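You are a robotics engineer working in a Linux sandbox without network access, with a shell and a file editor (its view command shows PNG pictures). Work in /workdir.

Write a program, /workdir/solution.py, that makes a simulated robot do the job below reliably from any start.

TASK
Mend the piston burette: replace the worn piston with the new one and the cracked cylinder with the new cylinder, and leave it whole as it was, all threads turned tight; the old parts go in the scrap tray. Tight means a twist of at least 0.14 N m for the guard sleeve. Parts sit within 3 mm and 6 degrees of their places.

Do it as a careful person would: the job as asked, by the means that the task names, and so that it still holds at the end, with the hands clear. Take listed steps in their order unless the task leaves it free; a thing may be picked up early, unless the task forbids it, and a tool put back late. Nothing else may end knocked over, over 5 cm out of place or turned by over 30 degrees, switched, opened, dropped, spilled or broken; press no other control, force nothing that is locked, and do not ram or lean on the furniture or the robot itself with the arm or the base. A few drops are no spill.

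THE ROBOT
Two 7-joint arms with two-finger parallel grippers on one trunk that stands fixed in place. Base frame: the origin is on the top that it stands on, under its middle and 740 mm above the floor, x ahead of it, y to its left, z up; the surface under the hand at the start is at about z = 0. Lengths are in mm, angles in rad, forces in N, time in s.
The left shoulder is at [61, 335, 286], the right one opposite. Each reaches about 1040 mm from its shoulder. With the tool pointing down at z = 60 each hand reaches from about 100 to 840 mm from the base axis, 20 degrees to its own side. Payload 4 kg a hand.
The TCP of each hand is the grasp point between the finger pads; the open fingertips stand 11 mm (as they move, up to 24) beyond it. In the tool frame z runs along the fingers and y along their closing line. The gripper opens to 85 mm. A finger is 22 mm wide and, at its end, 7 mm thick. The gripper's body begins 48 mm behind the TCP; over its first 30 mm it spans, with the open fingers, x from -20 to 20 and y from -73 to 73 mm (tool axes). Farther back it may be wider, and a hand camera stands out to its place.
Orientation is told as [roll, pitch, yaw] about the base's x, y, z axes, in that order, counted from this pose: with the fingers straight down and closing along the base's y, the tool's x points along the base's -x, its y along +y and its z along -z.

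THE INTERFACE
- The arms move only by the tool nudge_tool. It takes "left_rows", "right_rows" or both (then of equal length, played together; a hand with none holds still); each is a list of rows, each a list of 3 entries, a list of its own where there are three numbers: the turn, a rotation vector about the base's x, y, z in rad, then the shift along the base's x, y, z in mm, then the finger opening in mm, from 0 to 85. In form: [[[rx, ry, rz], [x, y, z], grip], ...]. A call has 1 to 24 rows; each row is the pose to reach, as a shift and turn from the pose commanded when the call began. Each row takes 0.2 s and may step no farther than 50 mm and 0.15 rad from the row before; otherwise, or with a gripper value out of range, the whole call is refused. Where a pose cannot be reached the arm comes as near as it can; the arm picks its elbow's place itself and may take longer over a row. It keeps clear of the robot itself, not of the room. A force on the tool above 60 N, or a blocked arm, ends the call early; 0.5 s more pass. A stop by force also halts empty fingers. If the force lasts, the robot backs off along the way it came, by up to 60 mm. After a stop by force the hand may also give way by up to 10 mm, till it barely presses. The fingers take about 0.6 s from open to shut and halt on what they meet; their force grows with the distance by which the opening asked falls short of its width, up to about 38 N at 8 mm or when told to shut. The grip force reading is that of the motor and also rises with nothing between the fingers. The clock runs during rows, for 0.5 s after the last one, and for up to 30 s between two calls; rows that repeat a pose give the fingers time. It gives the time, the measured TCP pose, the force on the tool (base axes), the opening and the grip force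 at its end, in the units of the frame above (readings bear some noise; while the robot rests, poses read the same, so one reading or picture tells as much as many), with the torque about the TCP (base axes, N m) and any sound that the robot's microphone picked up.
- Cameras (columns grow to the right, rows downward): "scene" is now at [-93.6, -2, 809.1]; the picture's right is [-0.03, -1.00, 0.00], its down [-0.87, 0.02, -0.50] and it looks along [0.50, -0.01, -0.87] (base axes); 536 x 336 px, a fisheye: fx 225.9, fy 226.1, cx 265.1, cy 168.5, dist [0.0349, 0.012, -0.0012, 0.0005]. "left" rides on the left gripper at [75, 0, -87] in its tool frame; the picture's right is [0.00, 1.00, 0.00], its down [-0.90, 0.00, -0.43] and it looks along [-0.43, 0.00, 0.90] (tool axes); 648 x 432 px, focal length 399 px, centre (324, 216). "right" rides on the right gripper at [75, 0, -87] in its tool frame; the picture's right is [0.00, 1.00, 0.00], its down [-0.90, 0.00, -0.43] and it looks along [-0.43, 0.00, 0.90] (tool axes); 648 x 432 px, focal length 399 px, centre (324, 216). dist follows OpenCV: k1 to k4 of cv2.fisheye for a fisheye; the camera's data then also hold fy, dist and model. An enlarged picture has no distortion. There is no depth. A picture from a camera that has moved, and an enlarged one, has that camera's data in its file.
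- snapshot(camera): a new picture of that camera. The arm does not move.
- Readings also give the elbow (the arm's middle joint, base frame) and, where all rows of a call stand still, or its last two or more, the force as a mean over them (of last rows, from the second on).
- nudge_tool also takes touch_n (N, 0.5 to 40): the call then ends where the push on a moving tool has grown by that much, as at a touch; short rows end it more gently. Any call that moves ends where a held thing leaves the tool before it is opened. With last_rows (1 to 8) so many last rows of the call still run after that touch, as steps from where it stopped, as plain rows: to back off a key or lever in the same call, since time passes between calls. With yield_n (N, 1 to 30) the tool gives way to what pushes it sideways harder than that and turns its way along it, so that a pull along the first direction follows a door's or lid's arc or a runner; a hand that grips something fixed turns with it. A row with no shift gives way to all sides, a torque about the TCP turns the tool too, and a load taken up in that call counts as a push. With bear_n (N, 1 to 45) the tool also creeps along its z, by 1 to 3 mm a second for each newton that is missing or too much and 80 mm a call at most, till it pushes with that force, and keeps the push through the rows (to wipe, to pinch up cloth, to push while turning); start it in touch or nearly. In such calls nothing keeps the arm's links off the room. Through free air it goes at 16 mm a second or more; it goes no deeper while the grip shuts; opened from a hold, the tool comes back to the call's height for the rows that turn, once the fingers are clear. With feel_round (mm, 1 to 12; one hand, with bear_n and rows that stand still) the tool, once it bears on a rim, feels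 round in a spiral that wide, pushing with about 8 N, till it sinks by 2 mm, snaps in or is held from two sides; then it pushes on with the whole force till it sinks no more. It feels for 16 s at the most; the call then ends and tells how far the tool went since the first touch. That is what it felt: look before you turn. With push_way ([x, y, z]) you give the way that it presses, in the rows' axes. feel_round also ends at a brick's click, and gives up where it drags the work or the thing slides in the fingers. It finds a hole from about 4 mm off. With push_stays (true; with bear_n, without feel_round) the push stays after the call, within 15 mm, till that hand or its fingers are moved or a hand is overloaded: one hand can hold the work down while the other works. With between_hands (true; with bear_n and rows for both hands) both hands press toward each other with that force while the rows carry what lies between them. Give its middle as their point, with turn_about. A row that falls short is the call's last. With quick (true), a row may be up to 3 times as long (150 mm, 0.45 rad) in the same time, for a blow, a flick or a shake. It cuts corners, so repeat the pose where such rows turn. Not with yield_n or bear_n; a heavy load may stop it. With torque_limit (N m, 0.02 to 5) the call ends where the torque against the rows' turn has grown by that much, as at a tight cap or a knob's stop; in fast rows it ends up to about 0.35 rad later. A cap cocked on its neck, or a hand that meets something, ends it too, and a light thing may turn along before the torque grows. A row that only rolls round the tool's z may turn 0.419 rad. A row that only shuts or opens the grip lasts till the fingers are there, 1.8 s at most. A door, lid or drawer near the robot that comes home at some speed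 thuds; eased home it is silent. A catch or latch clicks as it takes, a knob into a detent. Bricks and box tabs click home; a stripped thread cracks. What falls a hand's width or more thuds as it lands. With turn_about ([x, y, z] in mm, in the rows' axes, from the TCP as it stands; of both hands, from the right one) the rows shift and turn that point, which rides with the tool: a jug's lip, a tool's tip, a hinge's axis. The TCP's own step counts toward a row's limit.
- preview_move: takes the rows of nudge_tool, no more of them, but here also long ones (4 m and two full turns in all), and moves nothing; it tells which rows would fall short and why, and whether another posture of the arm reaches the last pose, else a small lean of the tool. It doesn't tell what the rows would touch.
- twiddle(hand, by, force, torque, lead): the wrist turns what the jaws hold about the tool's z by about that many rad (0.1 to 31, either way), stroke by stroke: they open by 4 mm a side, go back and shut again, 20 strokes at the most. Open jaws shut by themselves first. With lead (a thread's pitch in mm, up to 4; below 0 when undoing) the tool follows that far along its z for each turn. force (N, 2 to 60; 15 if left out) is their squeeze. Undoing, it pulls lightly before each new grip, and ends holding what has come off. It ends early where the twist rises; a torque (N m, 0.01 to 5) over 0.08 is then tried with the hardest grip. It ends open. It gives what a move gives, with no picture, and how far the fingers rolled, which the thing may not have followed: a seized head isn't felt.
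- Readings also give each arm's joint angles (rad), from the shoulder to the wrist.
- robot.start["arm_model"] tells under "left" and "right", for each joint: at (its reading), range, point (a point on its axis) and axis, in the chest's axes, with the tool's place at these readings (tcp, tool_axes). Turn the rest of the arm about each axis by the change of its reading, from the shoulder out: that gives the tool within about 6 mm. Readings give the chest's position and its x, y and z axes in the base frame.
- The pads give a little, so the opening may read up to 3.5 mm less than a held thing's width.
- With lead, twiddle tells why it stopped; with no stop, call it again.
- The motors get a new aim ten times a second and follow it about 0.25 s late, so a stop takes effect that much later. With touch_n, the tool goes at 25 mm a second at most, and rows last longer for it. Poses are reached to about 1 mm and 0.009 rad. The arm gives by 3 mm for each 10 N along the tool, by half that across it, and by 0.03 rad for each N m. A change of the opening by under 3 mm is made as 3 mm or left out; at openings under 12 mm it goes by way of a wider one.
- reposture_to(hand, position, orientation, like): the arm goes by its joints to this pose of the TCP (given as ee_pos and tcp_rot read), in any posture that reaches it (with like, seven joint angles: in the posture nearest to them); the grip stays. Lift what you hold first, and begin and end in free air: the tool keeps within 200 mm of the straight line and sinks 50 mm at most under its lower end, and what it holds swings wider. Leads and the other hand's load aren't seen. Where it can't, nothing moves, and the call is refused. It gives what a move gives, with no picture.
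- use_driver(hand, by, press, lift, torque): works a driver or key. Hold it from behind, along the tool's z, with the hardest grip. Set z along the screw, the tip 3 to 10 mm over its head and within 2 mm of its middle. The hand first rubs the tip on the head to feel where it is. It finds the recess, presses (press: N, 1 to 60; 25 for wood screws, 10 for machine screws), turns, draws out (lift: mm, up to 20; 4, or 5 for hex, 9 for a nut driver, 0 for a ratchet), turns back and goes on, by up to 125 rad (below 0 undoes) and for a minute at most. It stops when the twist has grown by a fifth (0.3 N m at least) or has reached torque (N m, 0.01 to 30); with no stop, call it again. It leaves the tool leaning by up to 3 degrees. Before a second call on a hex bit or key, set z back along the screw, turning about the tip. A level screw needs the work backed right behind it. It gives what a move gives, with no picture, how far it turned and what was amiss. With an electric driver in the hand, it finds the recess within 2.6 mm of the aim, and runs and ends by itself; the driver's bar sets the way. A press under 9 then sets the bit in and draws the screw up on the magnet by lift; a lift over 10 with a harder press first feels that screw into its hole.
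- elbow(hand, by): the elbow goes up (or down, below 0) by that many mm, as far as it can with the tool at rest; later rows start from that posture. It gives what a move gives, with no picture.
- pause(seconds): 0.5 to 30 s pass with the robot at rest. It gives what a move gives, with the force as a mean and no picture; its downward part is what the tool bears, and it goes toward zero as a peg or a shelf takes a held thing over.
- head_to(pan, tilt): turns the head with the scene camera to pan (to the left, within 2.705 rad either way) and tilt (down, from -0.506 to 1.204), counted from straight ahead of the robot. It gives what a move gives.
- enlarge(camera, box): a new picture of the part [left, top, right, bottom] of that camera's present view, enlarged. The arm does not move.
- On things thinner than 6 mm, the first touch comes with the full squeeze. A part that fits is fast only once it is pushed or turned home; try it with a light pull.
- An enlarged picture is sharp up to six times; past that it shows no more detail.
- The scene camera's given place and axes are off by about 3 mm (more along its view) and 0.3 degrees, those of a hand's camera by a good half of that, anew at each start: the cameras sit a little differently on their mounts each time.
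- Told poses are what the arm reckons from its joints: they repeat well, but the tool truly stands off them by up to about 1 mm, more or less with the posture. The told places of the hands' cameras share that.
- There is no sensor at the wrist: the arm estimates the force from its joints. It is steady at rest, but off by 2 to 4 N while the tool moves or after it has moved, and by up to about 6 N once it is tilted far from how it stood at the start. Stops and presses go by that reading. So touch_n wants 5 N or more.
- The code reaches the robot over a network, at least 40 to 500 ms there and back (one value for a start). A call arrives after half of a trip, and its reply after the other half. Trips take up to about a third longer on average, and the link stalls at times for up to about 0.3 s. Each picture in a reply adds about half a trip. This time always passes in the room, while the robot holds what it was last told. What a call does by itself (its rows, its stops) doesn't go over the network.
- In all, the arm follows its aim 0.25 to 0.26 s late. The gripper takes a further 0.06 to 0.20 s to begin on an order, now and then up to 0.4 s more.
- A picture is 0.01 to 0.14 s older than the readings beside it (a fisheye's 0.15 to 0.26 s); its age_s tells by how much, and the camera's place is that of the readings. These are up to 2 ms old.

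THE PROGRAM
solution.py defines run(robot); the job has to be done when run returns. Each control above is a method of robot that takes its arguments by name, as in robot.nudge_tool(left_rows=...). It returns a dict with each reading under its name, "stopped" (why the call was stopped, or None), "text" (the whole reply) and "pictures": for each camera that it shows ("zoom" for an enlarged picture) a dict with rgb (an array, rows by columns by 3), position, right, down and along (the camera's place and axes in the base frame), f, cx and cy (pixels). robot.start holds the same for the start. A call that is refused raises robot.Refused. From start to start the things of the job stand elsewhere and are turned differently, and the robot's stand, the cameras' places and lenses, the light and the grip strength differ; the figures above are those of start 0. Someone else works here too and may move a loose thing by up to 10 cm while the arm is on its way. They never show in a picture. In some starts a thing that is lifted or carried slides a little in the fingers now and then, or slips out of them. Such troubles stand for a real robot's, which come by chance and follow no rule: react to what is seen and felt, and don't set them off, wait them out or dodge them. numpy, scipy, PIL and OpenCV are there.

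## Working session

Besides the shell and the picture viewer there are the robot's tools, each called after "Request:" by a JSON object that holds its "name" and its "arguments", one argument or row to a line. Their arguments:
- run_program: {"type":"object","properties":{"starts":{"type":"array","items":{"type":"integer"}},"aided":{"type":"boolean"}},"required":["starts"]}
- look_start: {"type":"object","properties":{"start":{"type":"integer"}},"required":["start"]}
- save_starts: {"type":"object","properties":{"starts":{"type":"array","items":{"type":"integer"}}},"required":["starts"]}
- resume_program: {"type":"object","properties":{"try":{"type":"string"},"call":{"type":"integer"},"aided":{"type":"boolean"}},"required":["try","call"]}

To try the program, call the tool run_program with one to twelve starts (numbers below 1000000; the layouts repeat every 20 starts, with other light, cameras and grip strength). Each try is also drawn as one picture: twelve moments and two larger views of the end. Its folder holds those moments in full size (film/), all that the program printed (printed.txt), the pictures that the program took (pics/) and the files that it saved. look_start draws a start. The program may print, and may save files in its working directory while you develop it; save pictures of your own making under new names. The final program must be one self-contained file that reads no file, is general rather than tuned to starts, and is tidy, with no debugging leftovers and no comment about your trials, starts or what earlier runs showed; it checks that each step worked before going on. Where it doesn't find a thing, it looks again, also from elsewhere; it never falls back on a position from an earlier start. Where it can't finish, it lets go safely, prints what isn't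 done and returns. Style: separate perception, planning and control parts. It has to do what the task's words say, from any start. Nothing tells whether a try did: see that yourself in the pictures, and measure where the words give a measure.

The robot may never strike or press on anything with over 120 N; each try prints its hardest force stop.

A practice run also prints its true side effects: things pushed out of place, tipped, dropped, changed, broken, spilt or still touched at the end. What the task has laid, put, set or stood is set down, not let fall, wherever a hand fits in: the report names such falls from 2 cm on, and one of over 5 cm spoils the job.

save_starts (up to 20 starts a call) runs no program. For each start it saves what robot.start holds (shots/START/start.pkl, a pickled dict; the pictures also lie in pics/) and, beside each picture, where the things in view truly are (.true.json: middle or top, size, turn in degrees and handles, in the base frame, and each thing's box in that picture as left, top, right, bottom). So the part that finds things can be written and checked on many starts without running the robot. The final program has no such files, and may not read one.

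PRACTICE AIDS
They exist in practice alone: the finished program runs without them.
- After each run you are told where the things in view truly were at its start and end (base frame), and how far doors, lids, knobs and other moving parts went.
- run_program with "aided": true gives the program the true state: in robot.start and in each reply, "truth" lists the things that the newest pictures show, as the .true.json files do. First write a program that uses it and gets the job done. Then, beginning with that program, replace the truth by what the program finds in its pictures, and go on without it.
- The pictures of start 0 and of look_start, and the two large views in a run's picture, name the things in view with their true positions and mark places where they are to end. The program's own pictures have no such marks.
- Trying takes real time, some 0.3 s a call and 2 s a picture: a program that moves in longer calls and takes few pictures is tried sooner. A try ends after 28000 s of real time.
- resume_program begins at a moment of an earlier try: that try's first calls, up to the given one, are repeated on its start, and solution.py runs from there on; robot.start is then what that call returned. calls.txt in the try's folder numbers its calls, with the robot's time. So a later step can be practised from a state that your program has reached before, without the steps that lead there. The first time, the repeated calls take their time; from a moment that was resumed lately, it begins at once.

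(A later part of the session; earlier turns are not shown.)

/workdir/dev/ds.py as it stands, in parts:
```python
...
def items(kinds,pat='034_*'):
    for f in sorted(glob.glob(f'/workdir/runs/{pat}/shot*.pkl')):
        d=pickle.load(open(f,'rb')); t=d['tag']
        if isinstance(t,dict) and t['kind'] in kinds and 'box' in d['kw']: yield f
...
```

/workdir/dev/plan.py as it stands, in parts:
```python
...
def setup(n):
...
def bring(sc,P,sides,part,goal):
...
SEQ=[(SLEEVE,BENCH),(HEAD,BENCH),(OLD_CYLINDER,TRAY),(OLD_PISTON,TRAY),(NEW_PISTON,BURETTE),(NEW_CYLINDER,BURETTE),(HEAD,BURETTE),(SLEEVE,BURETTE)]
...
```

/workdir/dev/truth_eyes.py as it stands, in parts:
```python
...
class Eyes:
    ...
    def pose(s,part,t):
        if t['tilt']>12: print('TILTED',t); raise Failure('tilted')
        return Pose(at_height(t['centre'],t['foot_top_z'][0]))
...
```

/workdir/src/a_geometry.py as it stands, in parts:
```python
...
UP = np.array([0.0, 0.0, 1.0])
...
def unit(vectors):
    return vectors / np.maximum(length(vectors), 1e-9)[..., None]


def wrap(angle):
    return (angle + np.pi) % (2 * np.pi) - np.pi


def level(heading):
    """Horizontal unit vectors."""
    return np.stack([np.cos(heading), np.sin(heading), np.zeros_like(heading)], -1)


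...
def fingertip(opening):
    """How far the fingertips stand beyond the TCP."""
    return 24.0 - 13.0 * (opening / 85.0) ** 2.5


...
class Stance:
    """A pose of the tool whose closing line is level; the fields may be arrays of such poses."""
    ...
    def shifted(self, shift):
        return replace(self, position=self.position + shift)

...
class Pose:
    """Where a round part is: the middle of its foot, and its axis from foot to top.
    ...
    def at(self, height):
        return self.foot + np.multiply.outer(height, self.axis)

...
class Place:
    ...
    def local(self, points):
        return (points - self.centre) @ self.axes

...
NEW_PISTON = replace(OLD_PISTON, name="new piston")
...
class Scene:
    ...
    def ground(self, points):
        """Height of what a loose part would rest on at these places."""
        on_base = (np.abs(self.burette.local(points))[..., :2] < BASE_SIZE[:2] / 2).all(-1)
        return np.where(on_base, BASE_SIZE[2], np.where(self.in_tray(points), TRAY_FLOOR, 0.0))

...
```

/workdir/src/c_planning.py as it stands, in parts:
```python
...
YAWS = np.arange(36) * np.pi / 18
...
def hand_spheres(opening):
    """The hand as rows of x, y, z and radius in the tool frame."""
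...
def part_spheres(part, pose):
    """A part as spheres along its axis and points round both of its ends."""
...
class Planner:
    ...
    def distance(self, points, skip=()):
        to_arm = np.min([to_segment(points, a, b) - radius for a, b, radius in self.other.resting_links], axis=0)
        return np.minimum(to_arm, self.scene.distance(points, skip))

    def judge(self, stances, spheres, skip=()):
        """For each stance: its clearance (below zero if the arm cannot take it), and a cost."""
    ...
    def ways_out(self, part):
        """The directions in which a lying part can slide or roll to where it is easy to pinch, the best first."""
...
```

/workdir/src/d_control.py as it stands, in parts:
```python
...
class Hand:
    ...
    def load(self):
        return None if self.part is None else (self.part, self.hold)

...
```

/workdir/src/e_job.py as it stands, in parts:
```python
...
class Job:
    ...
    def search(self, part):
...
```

Request:
{"name": "run_program", "arguments": {
  "starts": [84,88,90,91,92,93,94,95,96,97,98,99],
  "aided": true
}}

```text
start 84: the program ran to its end; ended at 711 s after 328 calls; force stops 0; side effects: none; picture: runs/048_start84/film.png
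truly, at the start (base frame, mm): new cylinder middle [567.0, 61.0, 35.0], turned -18.0 degrees; valve head middle [550.0, -42.0, 125.0], turned 0.0 degrees; guard sleeve middle [550.0, -42.0, 92.0], turned 0.0 degrees; scrap top [800.0, -32.0, 4.0], turned 0.0 degrees; burette leaflet middle [470.0, 262.0, 133.0], turned 2.0 degrees
truly, at the end (base frame, mm): new cylinder middle [550.0, -42.0, 80.0], turned -58.0 degrees; valve head middle [550.0, -42.0, 125.0], turned -81.0 degrees; guard sleeve middle [550.0, -42.0, 92.0], turned -118.0 degrees; worn piston middle [824.0, -32.0, 17.0], turned -140.0 degrees; cracked cylinder middle [753.0, -51.0, 39.0], turned 110.0 degrees; scrap top [800.0, -32.0, 4.0], turned 0.0 degrees
Trying again: the valve head has left the fingers.
The burette is mended. cpu 45

start 88: the program ran to its end; ended at 579 s after 303 calls; force stops 0; side effects: none; picture: runs/048_start88/film.png
truly, at the start (base frame, mm): new piston middle [302.0, 189.0, 13.0], turned -27.0 degrees; new cylinder middle [179.0, 335.0, 35.0], turned -125.0 degrees; guard sleeve middle [258.0, 100.0, 92.0], turned -90.0 degrees; scrap top [268.0, -150.0, 4.0], turned -90.0 degrees; burette leaflet middle [528.0, 134.0, 133.0], turned -79.0 degrees; scrap tray middle [268.0, -150.0, 14.0], turned -90.0 degrees
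truly, at the end (base frame, mm): valve head middle [258.0, 101.0, 125.0], turned -91.0 degrees; guard sleeve middle [258.0, 100.0, 92.0], turned 158.0 degrees; cracked cylinder middle [265.0, -124.0, 39.0], turned -110.0 degrees; scrap top [268.0, -150.0, 4.0], turned -90.0 degrees
The burette is mended. cpu 34

start 90: the program ran to its end; ended at 665 s after 301 calls; force stops 0; side effects: none; picture: runs/048_start90/film.png
truly, at the start (base frame, mm): new cylinder middle [29.0, 247.0, 35.0], turned -148.0 degrees; guard sleeve middle [158.0, 150.0, 92.0], turned -90.0 degrees; scrap top [168.0, -100.0, 4.0], turned -90.0 degrees; burette leaflet middle [446.0, 125.0, 133.0], turned -76.0 degrees; scrap tray middle [168.0, -100.0, 14.0], turned -90.0 degrees
truly, at the end (base frame, mm): valve head middle [158.0, 150.0, 125.0], turned -80.0 degrees; guard sleeve middle [158.0, 150.0, 92.0], turned 145.0 degrees; cracked cylinder middle [166.0, -75.0, 39.0], turned -101.0 degrees; scrap top [168.0, -100.0, 4.0], turned -90.0 degrees
The burette is mended. cpu 42

start 91: the program ran to its end; ended at 620 s after 299 calls; force stops 0; side effects: none; picture: runs/048_start91/film.png
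truly, at the start (base frame, mm): new piston middle [364.0, 244.0, 13.0], turned -164.0 degrees; new cylinder middle [205.0, 361.0, 35.0], turned -41.0 degrees; guard sleeve middle [208.0, 150.0, 92.0], turned -90.0 degrees; scrap top [218.0, -100.0, 4.0], turned -90.0 degrees; burette leaflet middle [544.0, 215.0, 133.0], turned -82.0 degrees; scrap tray middle [218.0, -100.0, 14.0], turned -90.0 degrees
truly, at the end (base frame, mm): valve head middle [207.0, 150.0, 125.0], turned -70.0 degrees; guard sleeve middle [208.0, 150.0, 92.0], turned 148.0 degrees; cracked cylinder middle [215.0, -73.0, 39.0], turned -100.0 degrees; scrap top [218.0, -100.0, 4.0], turned -90.0 degrees
The burette is mended. cpu 37

start 92: the program ran to its end; ended at 624 s after 289 calls; force stops 0; side effects: none; picture: runs/048_start92/film.png
truly, at the start (base frame, mm): new piston middle [386.0, 218.0, 13.0], turned -88.0 degrees; new cylinder middle [184.0, 208.0, 35.0], turned 137.0 degrees; guard sleeve middle [258.0, 50.0, 92.0], turned -90.0 degrees; scrap top [268.0, -200.0, 4.0], turned -90.0 degrees; burette leaflet middle [557.0, 57.0, 133.0], turned -79.0 degrees; scrap tray middle [268.0, -200.0, 14.0], turned -90.0 degrees
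truly, at the end (base frame, mm): new piston middle [258.0, 50.0, 74.0], turned 161.0 degrees; valve head middle [258.0, 50.0, 125.0], turned -108.0 degrees; guard sleeve middle [258.0, 50.0, 92.0], turned 155.0 degrees; cracked cylinder middle [285.0, -172.0, 39.0], turned -140.0 degrees; scrap top [268.0, -200.0, 4.0], turned -90.0 degrees
Trying again: the valve head has left the fingers.
The burette is mended. cpu 37

start 93: the program ran to its end; ended at 660 s after 366 calls; force stops 0; side effects: none; picture: runs/048_start93/film.png
truly, at the start (base frame, mm): new cylinder middle [246.0, 268.0, 35.0], turned 155.0 degrees; guard sleeve middle [158.0, 200.0, 92.0], turned -90.0 degrees; scrap top [168.0, -50.0, 4.0], turned -90.0 degrees; burette leaflet middle [448.0, 133.0, 133.0], turned -71.0 degrees; scrap tray middle [168.0, -50.0, 14.0], turned -90.0 degrees
truly, at the end (base frame, mm): valve head middle [158.0, 200.0, 125.0], turned -90.0 degrees; guard sleeve middle [158.0, 200.0, 92.0], turned -90.0 degrees; cracked cylinder middle [168.0, -26.0, 39.0], turned -90.0 degrees; scrap top [168.0, -50.0, 4.0], turned -90.0 degrees
The burette is mended. cpu 49

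start 94: the program ran to its end; ended at 332 s after 163 calls; force stops 0; side effects: none; picture: runs/048_start94/film.png
truly, at the start (base frame, mm): new cylinder middle [226.0, 225.0, 35.0], turned -118.0 degrees; guard sleeve middle [208.0, 0.0, 92.0], turned -90.0 degrees; scrap top [218.0, -250.0, 4.0], turned -90.0 degrees; burette leaflet middle [498.0, -70.0, 133.0], turned -91.0 degrees; scrap tray middle [218.0, -250.0, 14.0], turned -90.0 degrees
truly, at the end (base frame, mm): new piston middle [275.0, 28.0, 10.0], turned -174.0 degrees; new cylinder middle [226.0, 225.0, 35.0], turned -118.0 degrees; valve head middle [88.0, -140.0, 18.0], turned -90.0 degrees; guard sleeve middle [328.0, -100.0, 45.0], turned 169.0 degrees; cracked cylinder middle [214.0, -222.0, 39.0], turned -80.0 degrees; scrap top [218.0, -250.0, 4.0], turned -90.0 degrees
Trying again: the new piston has left the fingers.
Stopped: no hand can get at the new piston. Not done: fit the new piston; fit the new cylinder; put the valve head back; screw the guard sleeve on tig cpu 28

start 95: the program ran to its end; ended at 631 s after 284 calls; force stops 0; side effects: none; picture: runs/048_start95/film.png
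truly, at the start (base frame, mm): new piston middle [367.0, 246.0, 13.0], turned -126.0 degrees; new cylinder middle [240.0, 11.0, 35.0], turned 85.0 degrees; valve head middle [308.0, 0.0, 125.0], turned -90.0 degrees; guard sleeve middle [308.0, 0.0, 92.0], turned -90.0 degrees; scrap top [318.0, -250.0, 4.0], turned -90.0 degrees; burette leaflet middle [590.0, -18.0, 133.0], turned -82.0 degrees; scrap tray middle [318.0, -250.0, 14.0], turned -90.0 degrees
truly, at the end (base frame, mm): new piston middle [308.0, 0.0, 74.0], turned -157.0 degrees; valve head middle [308.0, 1.0, 125.0], turned -90.0 degrees; guard sleeve middle [308.0, 0.0, 92.0], turned 149.0 degrees; cracked cylinder middle [333.0, -219.0, 39.0], turned -130.0 degrees; scrap top [318.0, -250.0, 4.0], turned -90.0 degrees
The burette is mended. cpu 31

start 96: the program ran to its end; ended at 653 s after 333 calls; force stops 0; side effects: none; picture: runs/048_start96/film.png
truly, at the start (base frame, mm): new cylinder middle [334.0, 212.0, 35.0], turned 71.0 degrees; guard sleeve middle [308.0, 0.0, 92.0], turned -90.0 degrees; scrap top [318.0, -250.0, 4.0], turned -90.0 degrees; burette leaflet middle [549.0, 1.0, 133.0], turned -84.0 degrees; scrap tray middle [318.0, -250.0, 14.0], turned -90.0 degrees
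truly, at the end (base frame, mm): new cylinder middle [308.0, 0.0, 80.0], turned 41.0 degrees; valve head middle [308.0, -1.0, 125.0], turned -90.0 degrees; guard sleeve middle [308.0, 0.0, 92.0], turned 157.0 degrees; cracked cylinder middle [316.0, -222.0, 39.0], turned -100.0 degrees; scrap top [318.0, -250.0, 4.0], turned -90.0 degrees
The burette is mended. cpu 37

start 97: the program ran to its end; ended at 726 s after 342 calls; force stops 0; side effects: none; picture: runs/048_start97/film.png
truly, at the start (base frame, mm): new cylinder middle [245.0, 404.0, 35.0], turned -52.0 degrees; guard sleeve middle [208.0, 150.0, 92.0], turned -90.0 degrees; scrap top [218.0, -100.0, 4.0], turned -90.0 degrees; burette leaflet middle [466.0, 272.0, 133.0], turned -74.0 degrees; scrap tray middle [218.0, -100.0, 14.0], turned -90.0 degrees
truly, at the end (base frame, mm): valve head middle [208.0, 151.0, 125.0], turned -100.0 degrees; guard sleeve middle [208.0, 150.0, 92.0], turned 149.0 degrees; cracked cylinder middle [215.0, -74.0, 39.0], turned -100.0 degrees; scrap top [218.0, -100.0, 4.0], turned -90.0 degrees
The burette is mended. cpu 40

start 98: the program ran to its end; ended at 541 s after 286 calls; force stops 0; side effects: none; picture: runs/048_start98/film.png
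truly, at the start (base frame, mm): new cylinder middle [243.0, 266.0, 35.0], turned -2.0 degrees; guard sleeve middle [208.0, 0.0, 92.0], turned -90.0 degrees; scrap top [218.0, -250.0, 4.0], turned -90.0 degrees; burette leaflet middle [546.0, -47.0, 133.0], turned -79.0 degrees; scrap tray middle [218.0, -250.0, 14.0], turned -90.0 degrees
truly, at the end (base frame, mm): valve head middle [208.0, 1.0, 125.0], turned -90.0 degrees; guard sleeve middle [208.0, 0.0, 92.0], turned 155.0 degrees; cracked cylinder middle [233.0, -222.0, 39.0], turned -130.0 degrees; scrap top [218.0, -250.0, 4.0], turned -90.0 degrees
The burette is mended. cpu 32

start 99: the program ran to its end; ended at 605 s after 306 calls; force stops 0; side effects: none; picture: runs/048_start99/film.png
truly, at the start (base frame, mm): new piston middle [426.0, 66.0, 13.0], turned 9.0 degrees; new cylinder middle [553.0, 56.0, 35.0], turned 43.0 degrees; valve head middle [550.0, -42.0, 125.0], turned 0.0 degrees; guard sleeve middle [550.0, -42.0, 92.0], turned 0.0 degrees; scrap top [800.0, -32.0, 4.0], turned 0.0 degrees
truly, at the end (base frame, mm): new piston middle [550.0, -42.0, 74.0], turned -9.0 degrees; new cylinder middle [550.0, -42.0, 80.0], turned -8.0 degrees; valve head middle [550.0, -41.0, 125.0], turned 0.0 degrees; guard sleeve middle [550.0, -42.0, 92.0], turned -118.0 degrees; worn piston middle [830.0, -15.0, 17.0], turned -99.0 degrees; cracked cylinder middle [757.0, -50.0, 39.0], turned 108.0 degrees; scrap top [800.0, -32.0, 4.0], turned 0.0 degrees
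The burette is mended. cpu 32
```

```bash
cd /workdir; tail -22 runs/048_start93/log.txt | cut -c1-150; echo; tail -22 runs/048_start94/log.txt | cut -c1-170; for r in 84 88; do grep -A3 -m1 -B0 "w2[56].* g[34]" runs/048_start$r/log.txt >/dev/null; grep "'touch_n': 40" runs/048_start$r/log.txt | grep " w2[56]" | cut -c1-110; done
```

```text
  #346 nudge r1  t630.1 [157.2, 200.1, 129.4] [0.0, -0.002, -1.757] F[1.6, -0.1, 0.5] Mz-0.15 w66.4 g0.1 j7 -0.208 el[169, -70, 598]
  #347 nudge r2  t631.8 [157.1, 200.1, 129.3] [0.0, -0.002, -1.757] F[1.7, 0.2, 0.6] Mz-0.14 w49.3 g25.4 j7 -0.208 el[169, -70, 598]
  #348 nudge r13 {'torque_limit': 0.8} t634.9 [157.2, 199.7, 128.2] [0.0, 0.0, 2.793] F[3.4, 3.1, -0.5] Mz-0.01 w49.3 g26.1 j7 -1.672 el[99, -60, 606]
  #349 nudge r2  t636.1 [157.1, 199.7, 128.3] [0.0, 0.0, 2.784] F[2.0, 0.2, 2.0] Mz-0.12 w65.9 g0.2 j7 -1.679 el[98, -60, 606]
  #350 nudge r20  t640.6 [157.2, 199.5, 127.8] [-0.004, 0.002, -1.756] F[1.3, 1.0, 1.8] Mz-0.04 w65.9 g0.0 j7 -0.202 el[170, -71, 599]
  #351 nudge r1  t641.4 [157.2, 199.7, 127.8] [-0.004, 0.002, -1.756] F[1.4, 1.1, 1.8] Mz-0.04 w65.9 g0.0 j7 -0.202 el[170, -71, 599]
  #352 nudge r2  t643.1 [157.0, 199.8, 128.2] [-0.005, 0.001, -1.747] F[0.8, 0.7, 1.3] Mz-0.07 w49.3 g24.9 j7 -0.195 el[171, -71, 599]
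  #353 nudge r1 {'torque_limit': 0.8} t643.8 [157.0, 199.8, 128.2] [-0.003, 0.002, -1.8] F[0.8, -0.5, -0.6] Mz0.19 w49.3 g25.3 j7 -0.239 el[168, -71, 
  #354 nudge r1 {'torque_limit': 0.8} t644.6 [157.0, 199.8, 128.1] [-0.004, 0.002, -1.846] F[1.5, 0.1, 1.8] Mz0.33 w49.3 g25.9 j7 -0.279 el[166, -71, 
  #355 nudge r1 {'torque_limit': 0.8} t645.4 [157.0, 199.8, 128.1] [-0.003, 0.002, -1.894] F[2.0, 0.5, 2.0] Mz0.32 w49.3 g25.5 j7 -0.319 el[164, -71, 
  #356 nudge r1 {'torque_limit': 0.8} t646.1 [157.0, 199.8, 128.1] [-0.004, 0.002, -1.942] F[1.6, 0.3, 1.3] Mz0.38 w49.3 g24.7 j7 -0.361 el[162, -70, 
  #357 nudge r1 {'torque_limit': 0.8} t646.9 [157.0, 199.8, 128.1] [-0.004, 0.001, -1.993] F[1.7, 1.8, -0.5] Mz0.4 w49.3 g25.2 j7 -0.403 el[160, -70, 
  #358 nudge r1 {'torque_limit': 0.8} t647.6 [156.9, 199.8, 128.1] [-0.003, 0.002, -2.042] F[4.9, -0.3, -1.1] Mz0.44 w49.3 g25.5 j7 -0.445 el[158, -70
  #359 nudge r1 {'torque_limit': 0.8} t648.4 [156.9, 199.7, 128.1] [-0.003, 0.002, -2.089] F[0.1, 1.0, -0.6] Mz0.37 w49.3 g24.6 j7 -0.485 el[156, -70,
  #360 nudge r1 {'torque_limit': 0.8} t649.3 [157.0, 199.8, 128.1] [-0.005, 0.002, -2.13] F[-1.0, 1.1, 0.9] Mz0.7 w48.8 g24.4 j7 -0.52 el[154, -69, 60
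  #361 nudge r2  t650.5 [157.2, 199.5, 127.9] [-0.004, 0.002, -2.148] F[0.4, 0.4, 1.4] Mz0.11 w65.6 g0.0 j7 -0.534 el[154, -69, 603]
  #362 nudge r4  t651.8 [157.8, 199.6, 178.3] [-0.005, 0.002, -2.148] F[1.5, 1.6, -0.3] Mz-0.06 w65.6 g0.0 j7 -0.52 el[149, -88, 618]
  #363 enlarge right
  EYE sight guard sleeve 0.95 [157.5 199.5  91.1] [0. 0. 1.] err [-0.5 -0.5 -0.9] tilt 0 [0.95, 0.95]
  #365 nudge r15  t656.5 [348.6, -64.8, 390.1] [0.002, 0.456, -2.641] F[0.5, 1.8, 1.6] Mz-0.12 w65.6 g0.1 j7 -0.417 el[30, -371, 704]
  #366 nudge r15  t660.0 [540.3, -329.9, 600.7] [0.003, 0.899, -3.137] F[1.5, 2.9, 0.7] Mz-0.51 w65.6 g0.0 j7 -0.133 el[0, -373, 700]
The burette is mended.

  #144 nudge l2  t300.9 [214.9, -275.1, 32.2] [0.0, 0.009, 1.569] F[-0.6, -0.9, -0.2] Mz0.11 w35.6 g0.0 j7 0.042 el[210, 0, 499]
  #145 nudge l3  t302.1 [215.2, -274.9, 70.6] [0.0, 0.01, 1.569] F[-1.1, -2.2, 0.6] Mz0.04 w35.6 g0.1 j7 0.052 el[206, 11, 518]
  #146 enlarge left
  EYE sight worn piston 1.0 [ 215.  -275.4   17. ] [0. 0. 1.] err [-0.  -0.4  0. ] tilt 0 [1.0, 0.54]
  #148 nudge l23  t308.4 [313.4, 71.5, 68.0] [0.0, -0.004, -3.138] F[-0.8, -1.7, -0.3] Mz-0.06 w35.6 g0.0 j7 -0.791 el[211, 186, 651]
  #149 enlarge left
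  EYE sight new piston 0.83 [314.2  71.2  13. ] [0. 0. 1.] err [0.2 0.2 0. ] tilt 0 [0.83, 0.36]
  #150 nudge l1  t310.0 [313.5, 71.4, 68.0] [0.0, -0.002, -3.138] F[-0.5, -1.7, -0.5] Mz-0.08 w35.6 g0.0 j7 -0.791 el[211, 186, 651]
  #151 nudge l6 {'touch_n': 15} t312.4 [314.1, 71.4, 29.9] [0.0, -0.004, -3.138] F[-0.8, -1.2, 1.4] Mz0.06 w35.6 g0.0 j7 -0.787 el[235, 162, 630]
  #152 nudge l2  t313.8 [314.0, 71.4, 29.9] [0.0, -0.004, -3.138] F[-0.7, -1.1, 1.6] Mz0.05 w19.6 g27.2 j7 -0.787 el[235, 162, 630]
  #153 nudge l3  t315.0 [314.4, 71.2, 68.6] [0.0, -0.004, -3.138] F[-0.4, -1.1, -0.7] Mz0.0 w19.6 g27.2 j7 -0.787 el[211, 186, 652]
  #154 enlarge left
  EYE grip new piston 0.79 [314.   71.2  51. ] [0.01 0.   1.  ] err [-0.   0.2 -1. ] tilt 0 moved [-0.7 -0.1  0.7] [ 0.01  0.   -0.  ] 
  #156 nudge l18  t318.4 [261.4, 35.5, 130.6] [-0.003, 0.002, 2.531] F[-0.8, -0.9, 0.9] Mz0.08 w11.6 g0.1 j7 -0.464 el[167, 219, 677] heard: thud stopped in row 11 (left 
Trying again: the new piston has left the fingers.
  #158 nudge l6  t320.5 [283.4, -2.5, 219.3] [-0.002, -0.262, 2.098] F[-2.1, -0.8, -1.0] Mz-0.12 w11.6 g0.1 j7 -0.072 el[206, 186, 653]
  #159 nudge l2  t322.1 [283.3, -2.4, 219.3] [-0.002, -0.264, 2.098] F[-2.1, -0.8, -1.0] Mz-0.12 w84.8 g0.0 j7 -0.072 el[206, 186, 653]
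  #160 enlarge left
  #161 enlarge left
  EYE spot new piston 0.68 [274.7  28.7   9.9] [-0.11  0.99  0.  ] err [-0.3  0.7 -0.1] tilt 90 [0.71, 0.68]
Stopped: no hand can get at the new piston. Not done: fit the new piston; fit the new cylinder; put the valve head back; screw the guard sleeve on tight; take the hands a
  #163 nudge l22  t332.1 [540.0, 329.8, 601.2] [0.003, 0.897, 3.141] F[-0.3, -1.9, -0.7] Mz0.29 w84.8 g0.0 j7 -0.021 el[-2, 344, 702]
  #152 nudge r16 {'touch_n': 40} t362.1 [551.5, -40.6, 113.8] [-0.004, -0.263, -2.098] F[-3.2, 1.1, -10.7] Mz0
  #153 nudge r16 {'touch_n': 40} t366.0 [551.7, -39.5, 125.5] [0.004, -0.263, -2.094] F[0.3, 1.9, 0.7] Mz0.14 
  #154 nudge r11 {'touch_n': 40} t368.9 [551.2, -40.2, 152.1] [0.004, -0.262, -2.096] F[-0.2, 0.7, 0.7] Mz0.1 
  #120 nudge r16 {'touch_n': 40} t262.4 [258.6, 100.1, 114.7] [0.002, -0.007, -1.923] F[-1.6, -2.5, -12.1] Mz-
  #121 nudge r16 {'touch_n': 40} t266.1 [258.7, 100.5, 125.8] [0.004, 0.0, -1.923] F[-2.4, -1.3, -0.4] Mz-0.31
  #122 nudge r11 {'touch_n': 40} t268.9 [258.7, 100.0, 151.9] [0.004, 0.0, -1.923] F[-2.5, -0.4, -2.0] Mz-0.22
```

```bash
cd /workdir; python3 - <<'E'
import glob,pickle,re
for r in sorted(glob.glob('runs/*')):
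    S=sorted(glob.glob(r+'/shot*.pkl'))
    if not S: continue
    L=open(r+'/log.txt').read()
    if 'mended' not in L: continue
    t=pickle.load(open(S[-1],'rb'))['known'].get('guard sleeve'); n=int(r.split('start')[1])
    if not t or not (n%20==13 or r>'runs/048'): continue
    tq=[l for l in L.split('\n') if 'torque_limit' in l]; Ls=L.split('\n'); tot=0
    import numpy as np
    yaw=lambda l:float(re.search(r'\] \[.*?, .*?, (.*?)\]',l).group(1))
    N=[l for l in Ls if 'nudge' in l]
    for a,b in zip(N,N[1:]):
        if 'torque_limit' in b: tot+=(yaw(b)-yaw(a)+np.pi)%(2*np.pi)-np.pi
    print(r[5:],t['yaw'],t['foot_top_z'],'turns %.2f'%(tot/2/np.pi),[re.search(r'Mz(\S+)',l).group(1) for l in tq[-8:]])
E
```

```text
Traceback (most recent call last):
  File "<stdin>", line 5, in <module>
FileNotFoundError: [Errno 2] No such file or directory: 'runs/018_start20/log.txt'
```

```bash
cd /workdir/dev; cat > plan16.py <<'E'
from plan import *
sc,P,sides=setup(14)
for p,g in SEQ[:4]: bring(sc,P,sides,p,g)
part=NEW_PISTON; ax=np.array([-.11,.99,0]); ax=unit(ax); pose=sc.parts[part]=Pose(np.array([274.7,28.7,9.9])-13*ax,ax)
print({p.name:q.foot.round().tolist() for p,q in sc.parts.items()},sc.leaflet)
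for s in sides:
    p=P[s]; W=p.ways_out(part); print(s,np.round(W,2))
    crest=pose.at(part.waist)+(part.radius+fingertip(0))*UP
    for way in W:
        for lead in (7,0,-3):
            st=Stance(np.tile(crest-lead*way,(36,1)),YAWS,0*YAWS); print(lead,[p.judge(st.shifted(x),hand_spheres(0),[part])[0].max().round(1) for x in (-3*way,0*way,2*(lead+10)*way)])
E
python3 plan16.py; python3 - <<'E'
import pickle,cv2,numpy as np
cv2.imwrite('/tmp/m.png',np.hstack([cv2.imdecode(pickle.load(open(f'/workdir/runs/048_start94/shot0{n}.pkl','rb'))['png'],1) for n in (160,161)]))
E
```

```text
{'new piston': [276.0, 16.0, 10.0], 'new cylinder': [226.0, 225.0, 0.0], 'guard sleeve': [328.0, -100.0, 0.0], 'valve head': [88.0, -140.0, 0.0], 'cracked cylinder': [218.0, -224.0, 4.0], 'worn piston': [218.0, -276.0, 4.0]} Place(centre=array([498., -70.,   0.]), heading=np.float64(-1.5882496193148399))
left [[ 0.99  0.11  0.  ]
 [-0.11  0.99  0.  ]]
7 [np.float64(-1.0), np.float64(-1.0), np.float64(25.6)]
0 [np.float64(-1.0), np.float64(0.3), np.float64(18.8)]
-3 [np.float64(0.3), np.float64(3.3), np.float64(16.0)]
7 [np.float64(1.4), np.float64(1.1), np.float64(-1.0)]
0 [np.float64(0.6), np.float64(0.3), np.float64(-1.0)]
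-3 [np.float64(0.3), np.float64(-0.0), np.float64(-1.0)]
right [[ 0.99  0.11  0.  ]
 [-0.11  0.99  0.  ]]
7 [np.float64(-1.0), np.float64(-1.0), np.float64(25.6)]
0 [np.float64(-1.0), np.float64(0.3), np.float64(18.8)]
-3 [np.float64(0.3), np.float64(3.3), np.float64(16.0)]
7 [np.float64(1.4), np.float64(1.1), np.float64(-1.0)]
0 [np.float64(0.6), np.float64(0.3), np.float64(-1.0)]
-3 [np.float64(0.3), np.float64(-0.0), np.float64(-1.0)]
```

View /tmp/m.png

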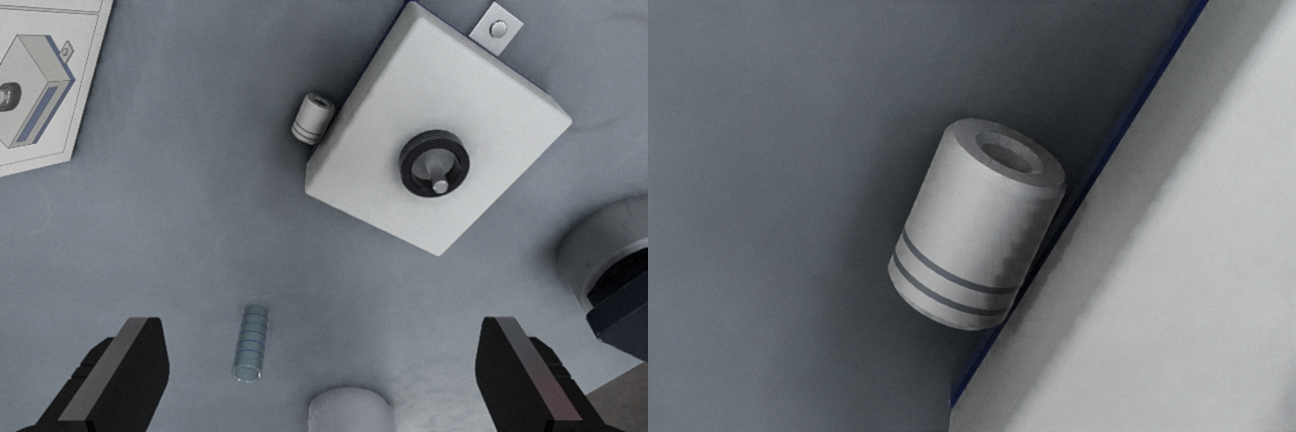

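```bash
cd /workdir; python3 - <<'E'
import glob,pickle,re,os
import numpy as np
for r in sorted(glob.glob('runs/*')):
    S=sorted(glob.glob(r+'/shot*.pkl'))
    if not S or not os.path.exists(r+'/log.txt'): continue
    L=open(r+'/log.txt').read()
    if 'mended' not in L: continue
    t=pickle.load(open(S[-1],'rb'))['known'].get('guard sleeve'); n=int(r.split('start')[1])
    if not t or not (n%20==13 or r>'runs/048'): continue
    Ls=L.split('\n'); tq=[l for l in Ls if 'torque_limit' in l]; tot=0
    yaw=lambda l:float(re.search(r'\] \[.*?, .*?, (.*?)\]',l).group(1))
    N=[l for l in Ls if 'nudge' in l]
    for a,b in zip(N,N[1:]):
        if 'torque_limit' in b: tot+=(yaw(b)-yaw(a)+np.pi)%(2*np.pi)-np.pi
    print(r[5:],t['yaw'],t['foot_top_z'],'turns %.2f'%(tot/2/np.pi),[re.search(r'Mz(\S+)',l).group(1) for l in tq[-8:]])
E
cd dev; cat > plan17.py <<'E'
from plan import *
from multiprocessing import Pool
from collections import Counter
def one(seed):
    """a part that has rolled until it lies against something near the burette"""
    rng=np.random.default_rng(seed); n=seed%20; sc,P,sides=setup(n); k=rng.integers(0,8)
    for p,g in SEQ[:k]: bring(sc,P,sides,p,g)
    part,goal=SEQ[k]; sc.parts.pop(part)
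    def gap(c,ax):
        pose=Pose(c+part.radius*UP-ax*part.height/2,ax); sp=part_spheres(part,pose); return (sc.distance(sp[:,:3])-sp[:,3]).min(),pose
    while True:
        c=sc.burette.centre+level(rng.uniform(0,7))*rng.uniform(60,200); h=rng.uniform(0,7)
        if seed%2: h=sc.burette.heading+rng.integers(4)*np.pi/2+rng.normal()*.1
        ax=level(h); d=level(h+np.pi/2)
        if gap(c,ax)[0]<2 or sc.ground(c)>0: continue
        for _ in range(100):
            if gap(c+d,ax)[0]<0.5: break
            c=c+d
        else: continue
        break
    sc.parts[part]=gap(c,ax)[1]; t=time.time(); log=bring(sc,P,sides,part,goal)
    return (seed,log[-1] if log[-1] in('FAIL','LOOP') else 'ok',part.name,sc.burette.local(c)[:2].round().tolist(),c[:2].round().tolist(),round(np.degrees(wrap(h-sc.burette.heading))),log,round(time.time()-t))
if __name__=='__main__':
    with Pool(2) as Q: R=Q.map(one,range(int(sys.argv[1])),2)
    print(Counter(r[1] for r in R),Counter(len(r[6]) for r in R if r[1]=='ok'),'max t',max(r[-1] for r in R))
    for r in R:
        if r[1]!='ok': print(r)
E
timeout 550 python3 plan17.py 80
```

```text
030_start53 -89.0 [47.0, 136.0] turns -3.01 ['0.12', '0.2', '0.2', '0.34', '0.31', '0.24', '0.37', '0.67']
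048_start84 -118.0 [47.0, 136.0] turns -3.00 ['0.19', '0.15', '0.21', '0.14', '0.27', '0.26', '0.13', '0.71']
048_start88 158.0 [47.0, 136.0] turns -3.01 ['-0.05', '0.04', '0.03', '0.05', '-0.13', '-0.16', '-0.14', '0.6']
048_start90 145.0 [47.0, 136.0] turns -3.01 ['0.13', '0.05', '0.07', '0.15', '0.11', '0.21', '0.32', '0.65']
048_start91 148.0 [47.0, 136.0] turns -3.00 ['0.18', '0.0', '0.17', '0.32', '0.16', '0.21', '0.26', '0.54']
048_start92 155.0 [47.0, 136.0] turns -3.00 ['0.36', '0.16', '0.12', '0.19', '0.21', '0.23', '0.31', '0.8']
048_start93 -90.0 [47.0, 136.0] turns -3.01 ['0.19', '0.33', '0.32', '0.38', '0.4', '0.44', '0.37', '0.7']
048_start95 149.0 [47.0, 136.0] turns -3.01 ['-0.07', '0.11', '0.2', '0.14', '0.2', '0.18', '0.33', '0.55']
048_start96 157.0 [47.0, 136.0] turns -3.00 ['0.18', '0.03', '0.03', '0.01', '0.03', '-0.14', '0.28', '0.72']
048_start97 149.0 [47.0, 136.0] turns -3.01 ['0.27', '0.22', '0.15', '-0.03', '0.1', '0.22', '0.12', '0.58']
048_start98 155.0 [47.0, 136.0] turns -3.00 ['0.13', '0.11', '0.16', '0.22', '0.2', '0.17', '0.21', '0.7']
048_start99 -118.0 [47.0, 136.0] turns -3.00 ['-0.03', '0.16', '0.27', '0.33', '0.33', '0.42', '0.36', '0.62']
Counter({'ok': 60, 'FAIL': 20}) Counter({3: 21, 2: 15, 4: 8, 6: 7, 5: 5, 1: 4}) max t 22
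(1, 'FAIL', 'worn piston', [-28.0, 67.0], [375.0, 28.0], -175, ['FAIL'], 1)
(2, 'FAIL', 'valve head', [-216.0, -135.0], [23.0, 266.0], 127, ['FAIL'], 1)
(6, 'FAIL', 'worn piston', [-171.0, -170.0], [38.0, 271.0], 139, ['FAIL'], 1)
(9, 'FAIL', 'worn piston', [-71.0, -54.0], [204.0, 121.0], -83, ['FAIL'], 2)
(10, 'FAIL', 'valve head', [-205.0, -32.0], [126.0, 355.0], 150, ['FAIL'], 1)
(12, 'FAIL', 'new piston', [-33.0, 69.0], [327.0, 83.0], 162, ['FAIL'], 1)
(17, 'FAIL', 'new cylinder', [-50.0, -69.0], [139.0, 200.0], -1, ['FAIL'], 3)
(31, 'FAIL', 'new piston', [-12.0, -66.0], [142.0, 162.0], -1, ['FAIL'], 1)
(33, 'FAIL', 'guard sleeve', [-10.0, -87.0], [71.0, 210.0], -7, ['FAIL'], 1)
(40, 'FAIL', 'new piston', [83.0, -120.0], [88.0, -83.0], -118, ['FAIL'], 1)
(51, 'FAIL', 'worn piston', [-71.0, -53.0], [155.0, 221.0], -92, ['FAIL'], 1)
(53, 'FAIL', 'valve head', [106.0, 81.0], [239.0, 94.0], -7, ['FAIL'], 1)
(57, 'FAIL', 'guard sleeve', [99.0, -131.0], [77.0, 51.0], -175, ['FAIL'], 22)
(58, 'FAIL', 'new piston', [9.0, 67.0], [275.0, -9.0], 174, ['FAIL'], 2)
(59, 'FAIL', 'valve head', [158.0, 13.0], [708.0, -29.0], -92, ['FAIL'], 1)
(61, 'FAIL', 'worn piston', [-14.0, 68.0], [376.0, 14.0], 172, ['FAIL'], 1)
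(63, 'FAIL', 'worn piston', [-53.0, 66.0], [274.0, 153.0], -173, ['FAIL'], 1)
(64, 'FAIL', 'new piston', [-29.0, -69.0], [521.0, -111.0], 14, ['FAIL'], 1)
(69, 'FAIL', 'guard sleeve', [90.0, -182.0], [76.0, -40.0], 171, ['FAIL'], 1)
(78, 'FAIL', 'new cylinder', [-39.0, -137.0], [71.0, 39.0], -118, ['FAIL'], 1)
```

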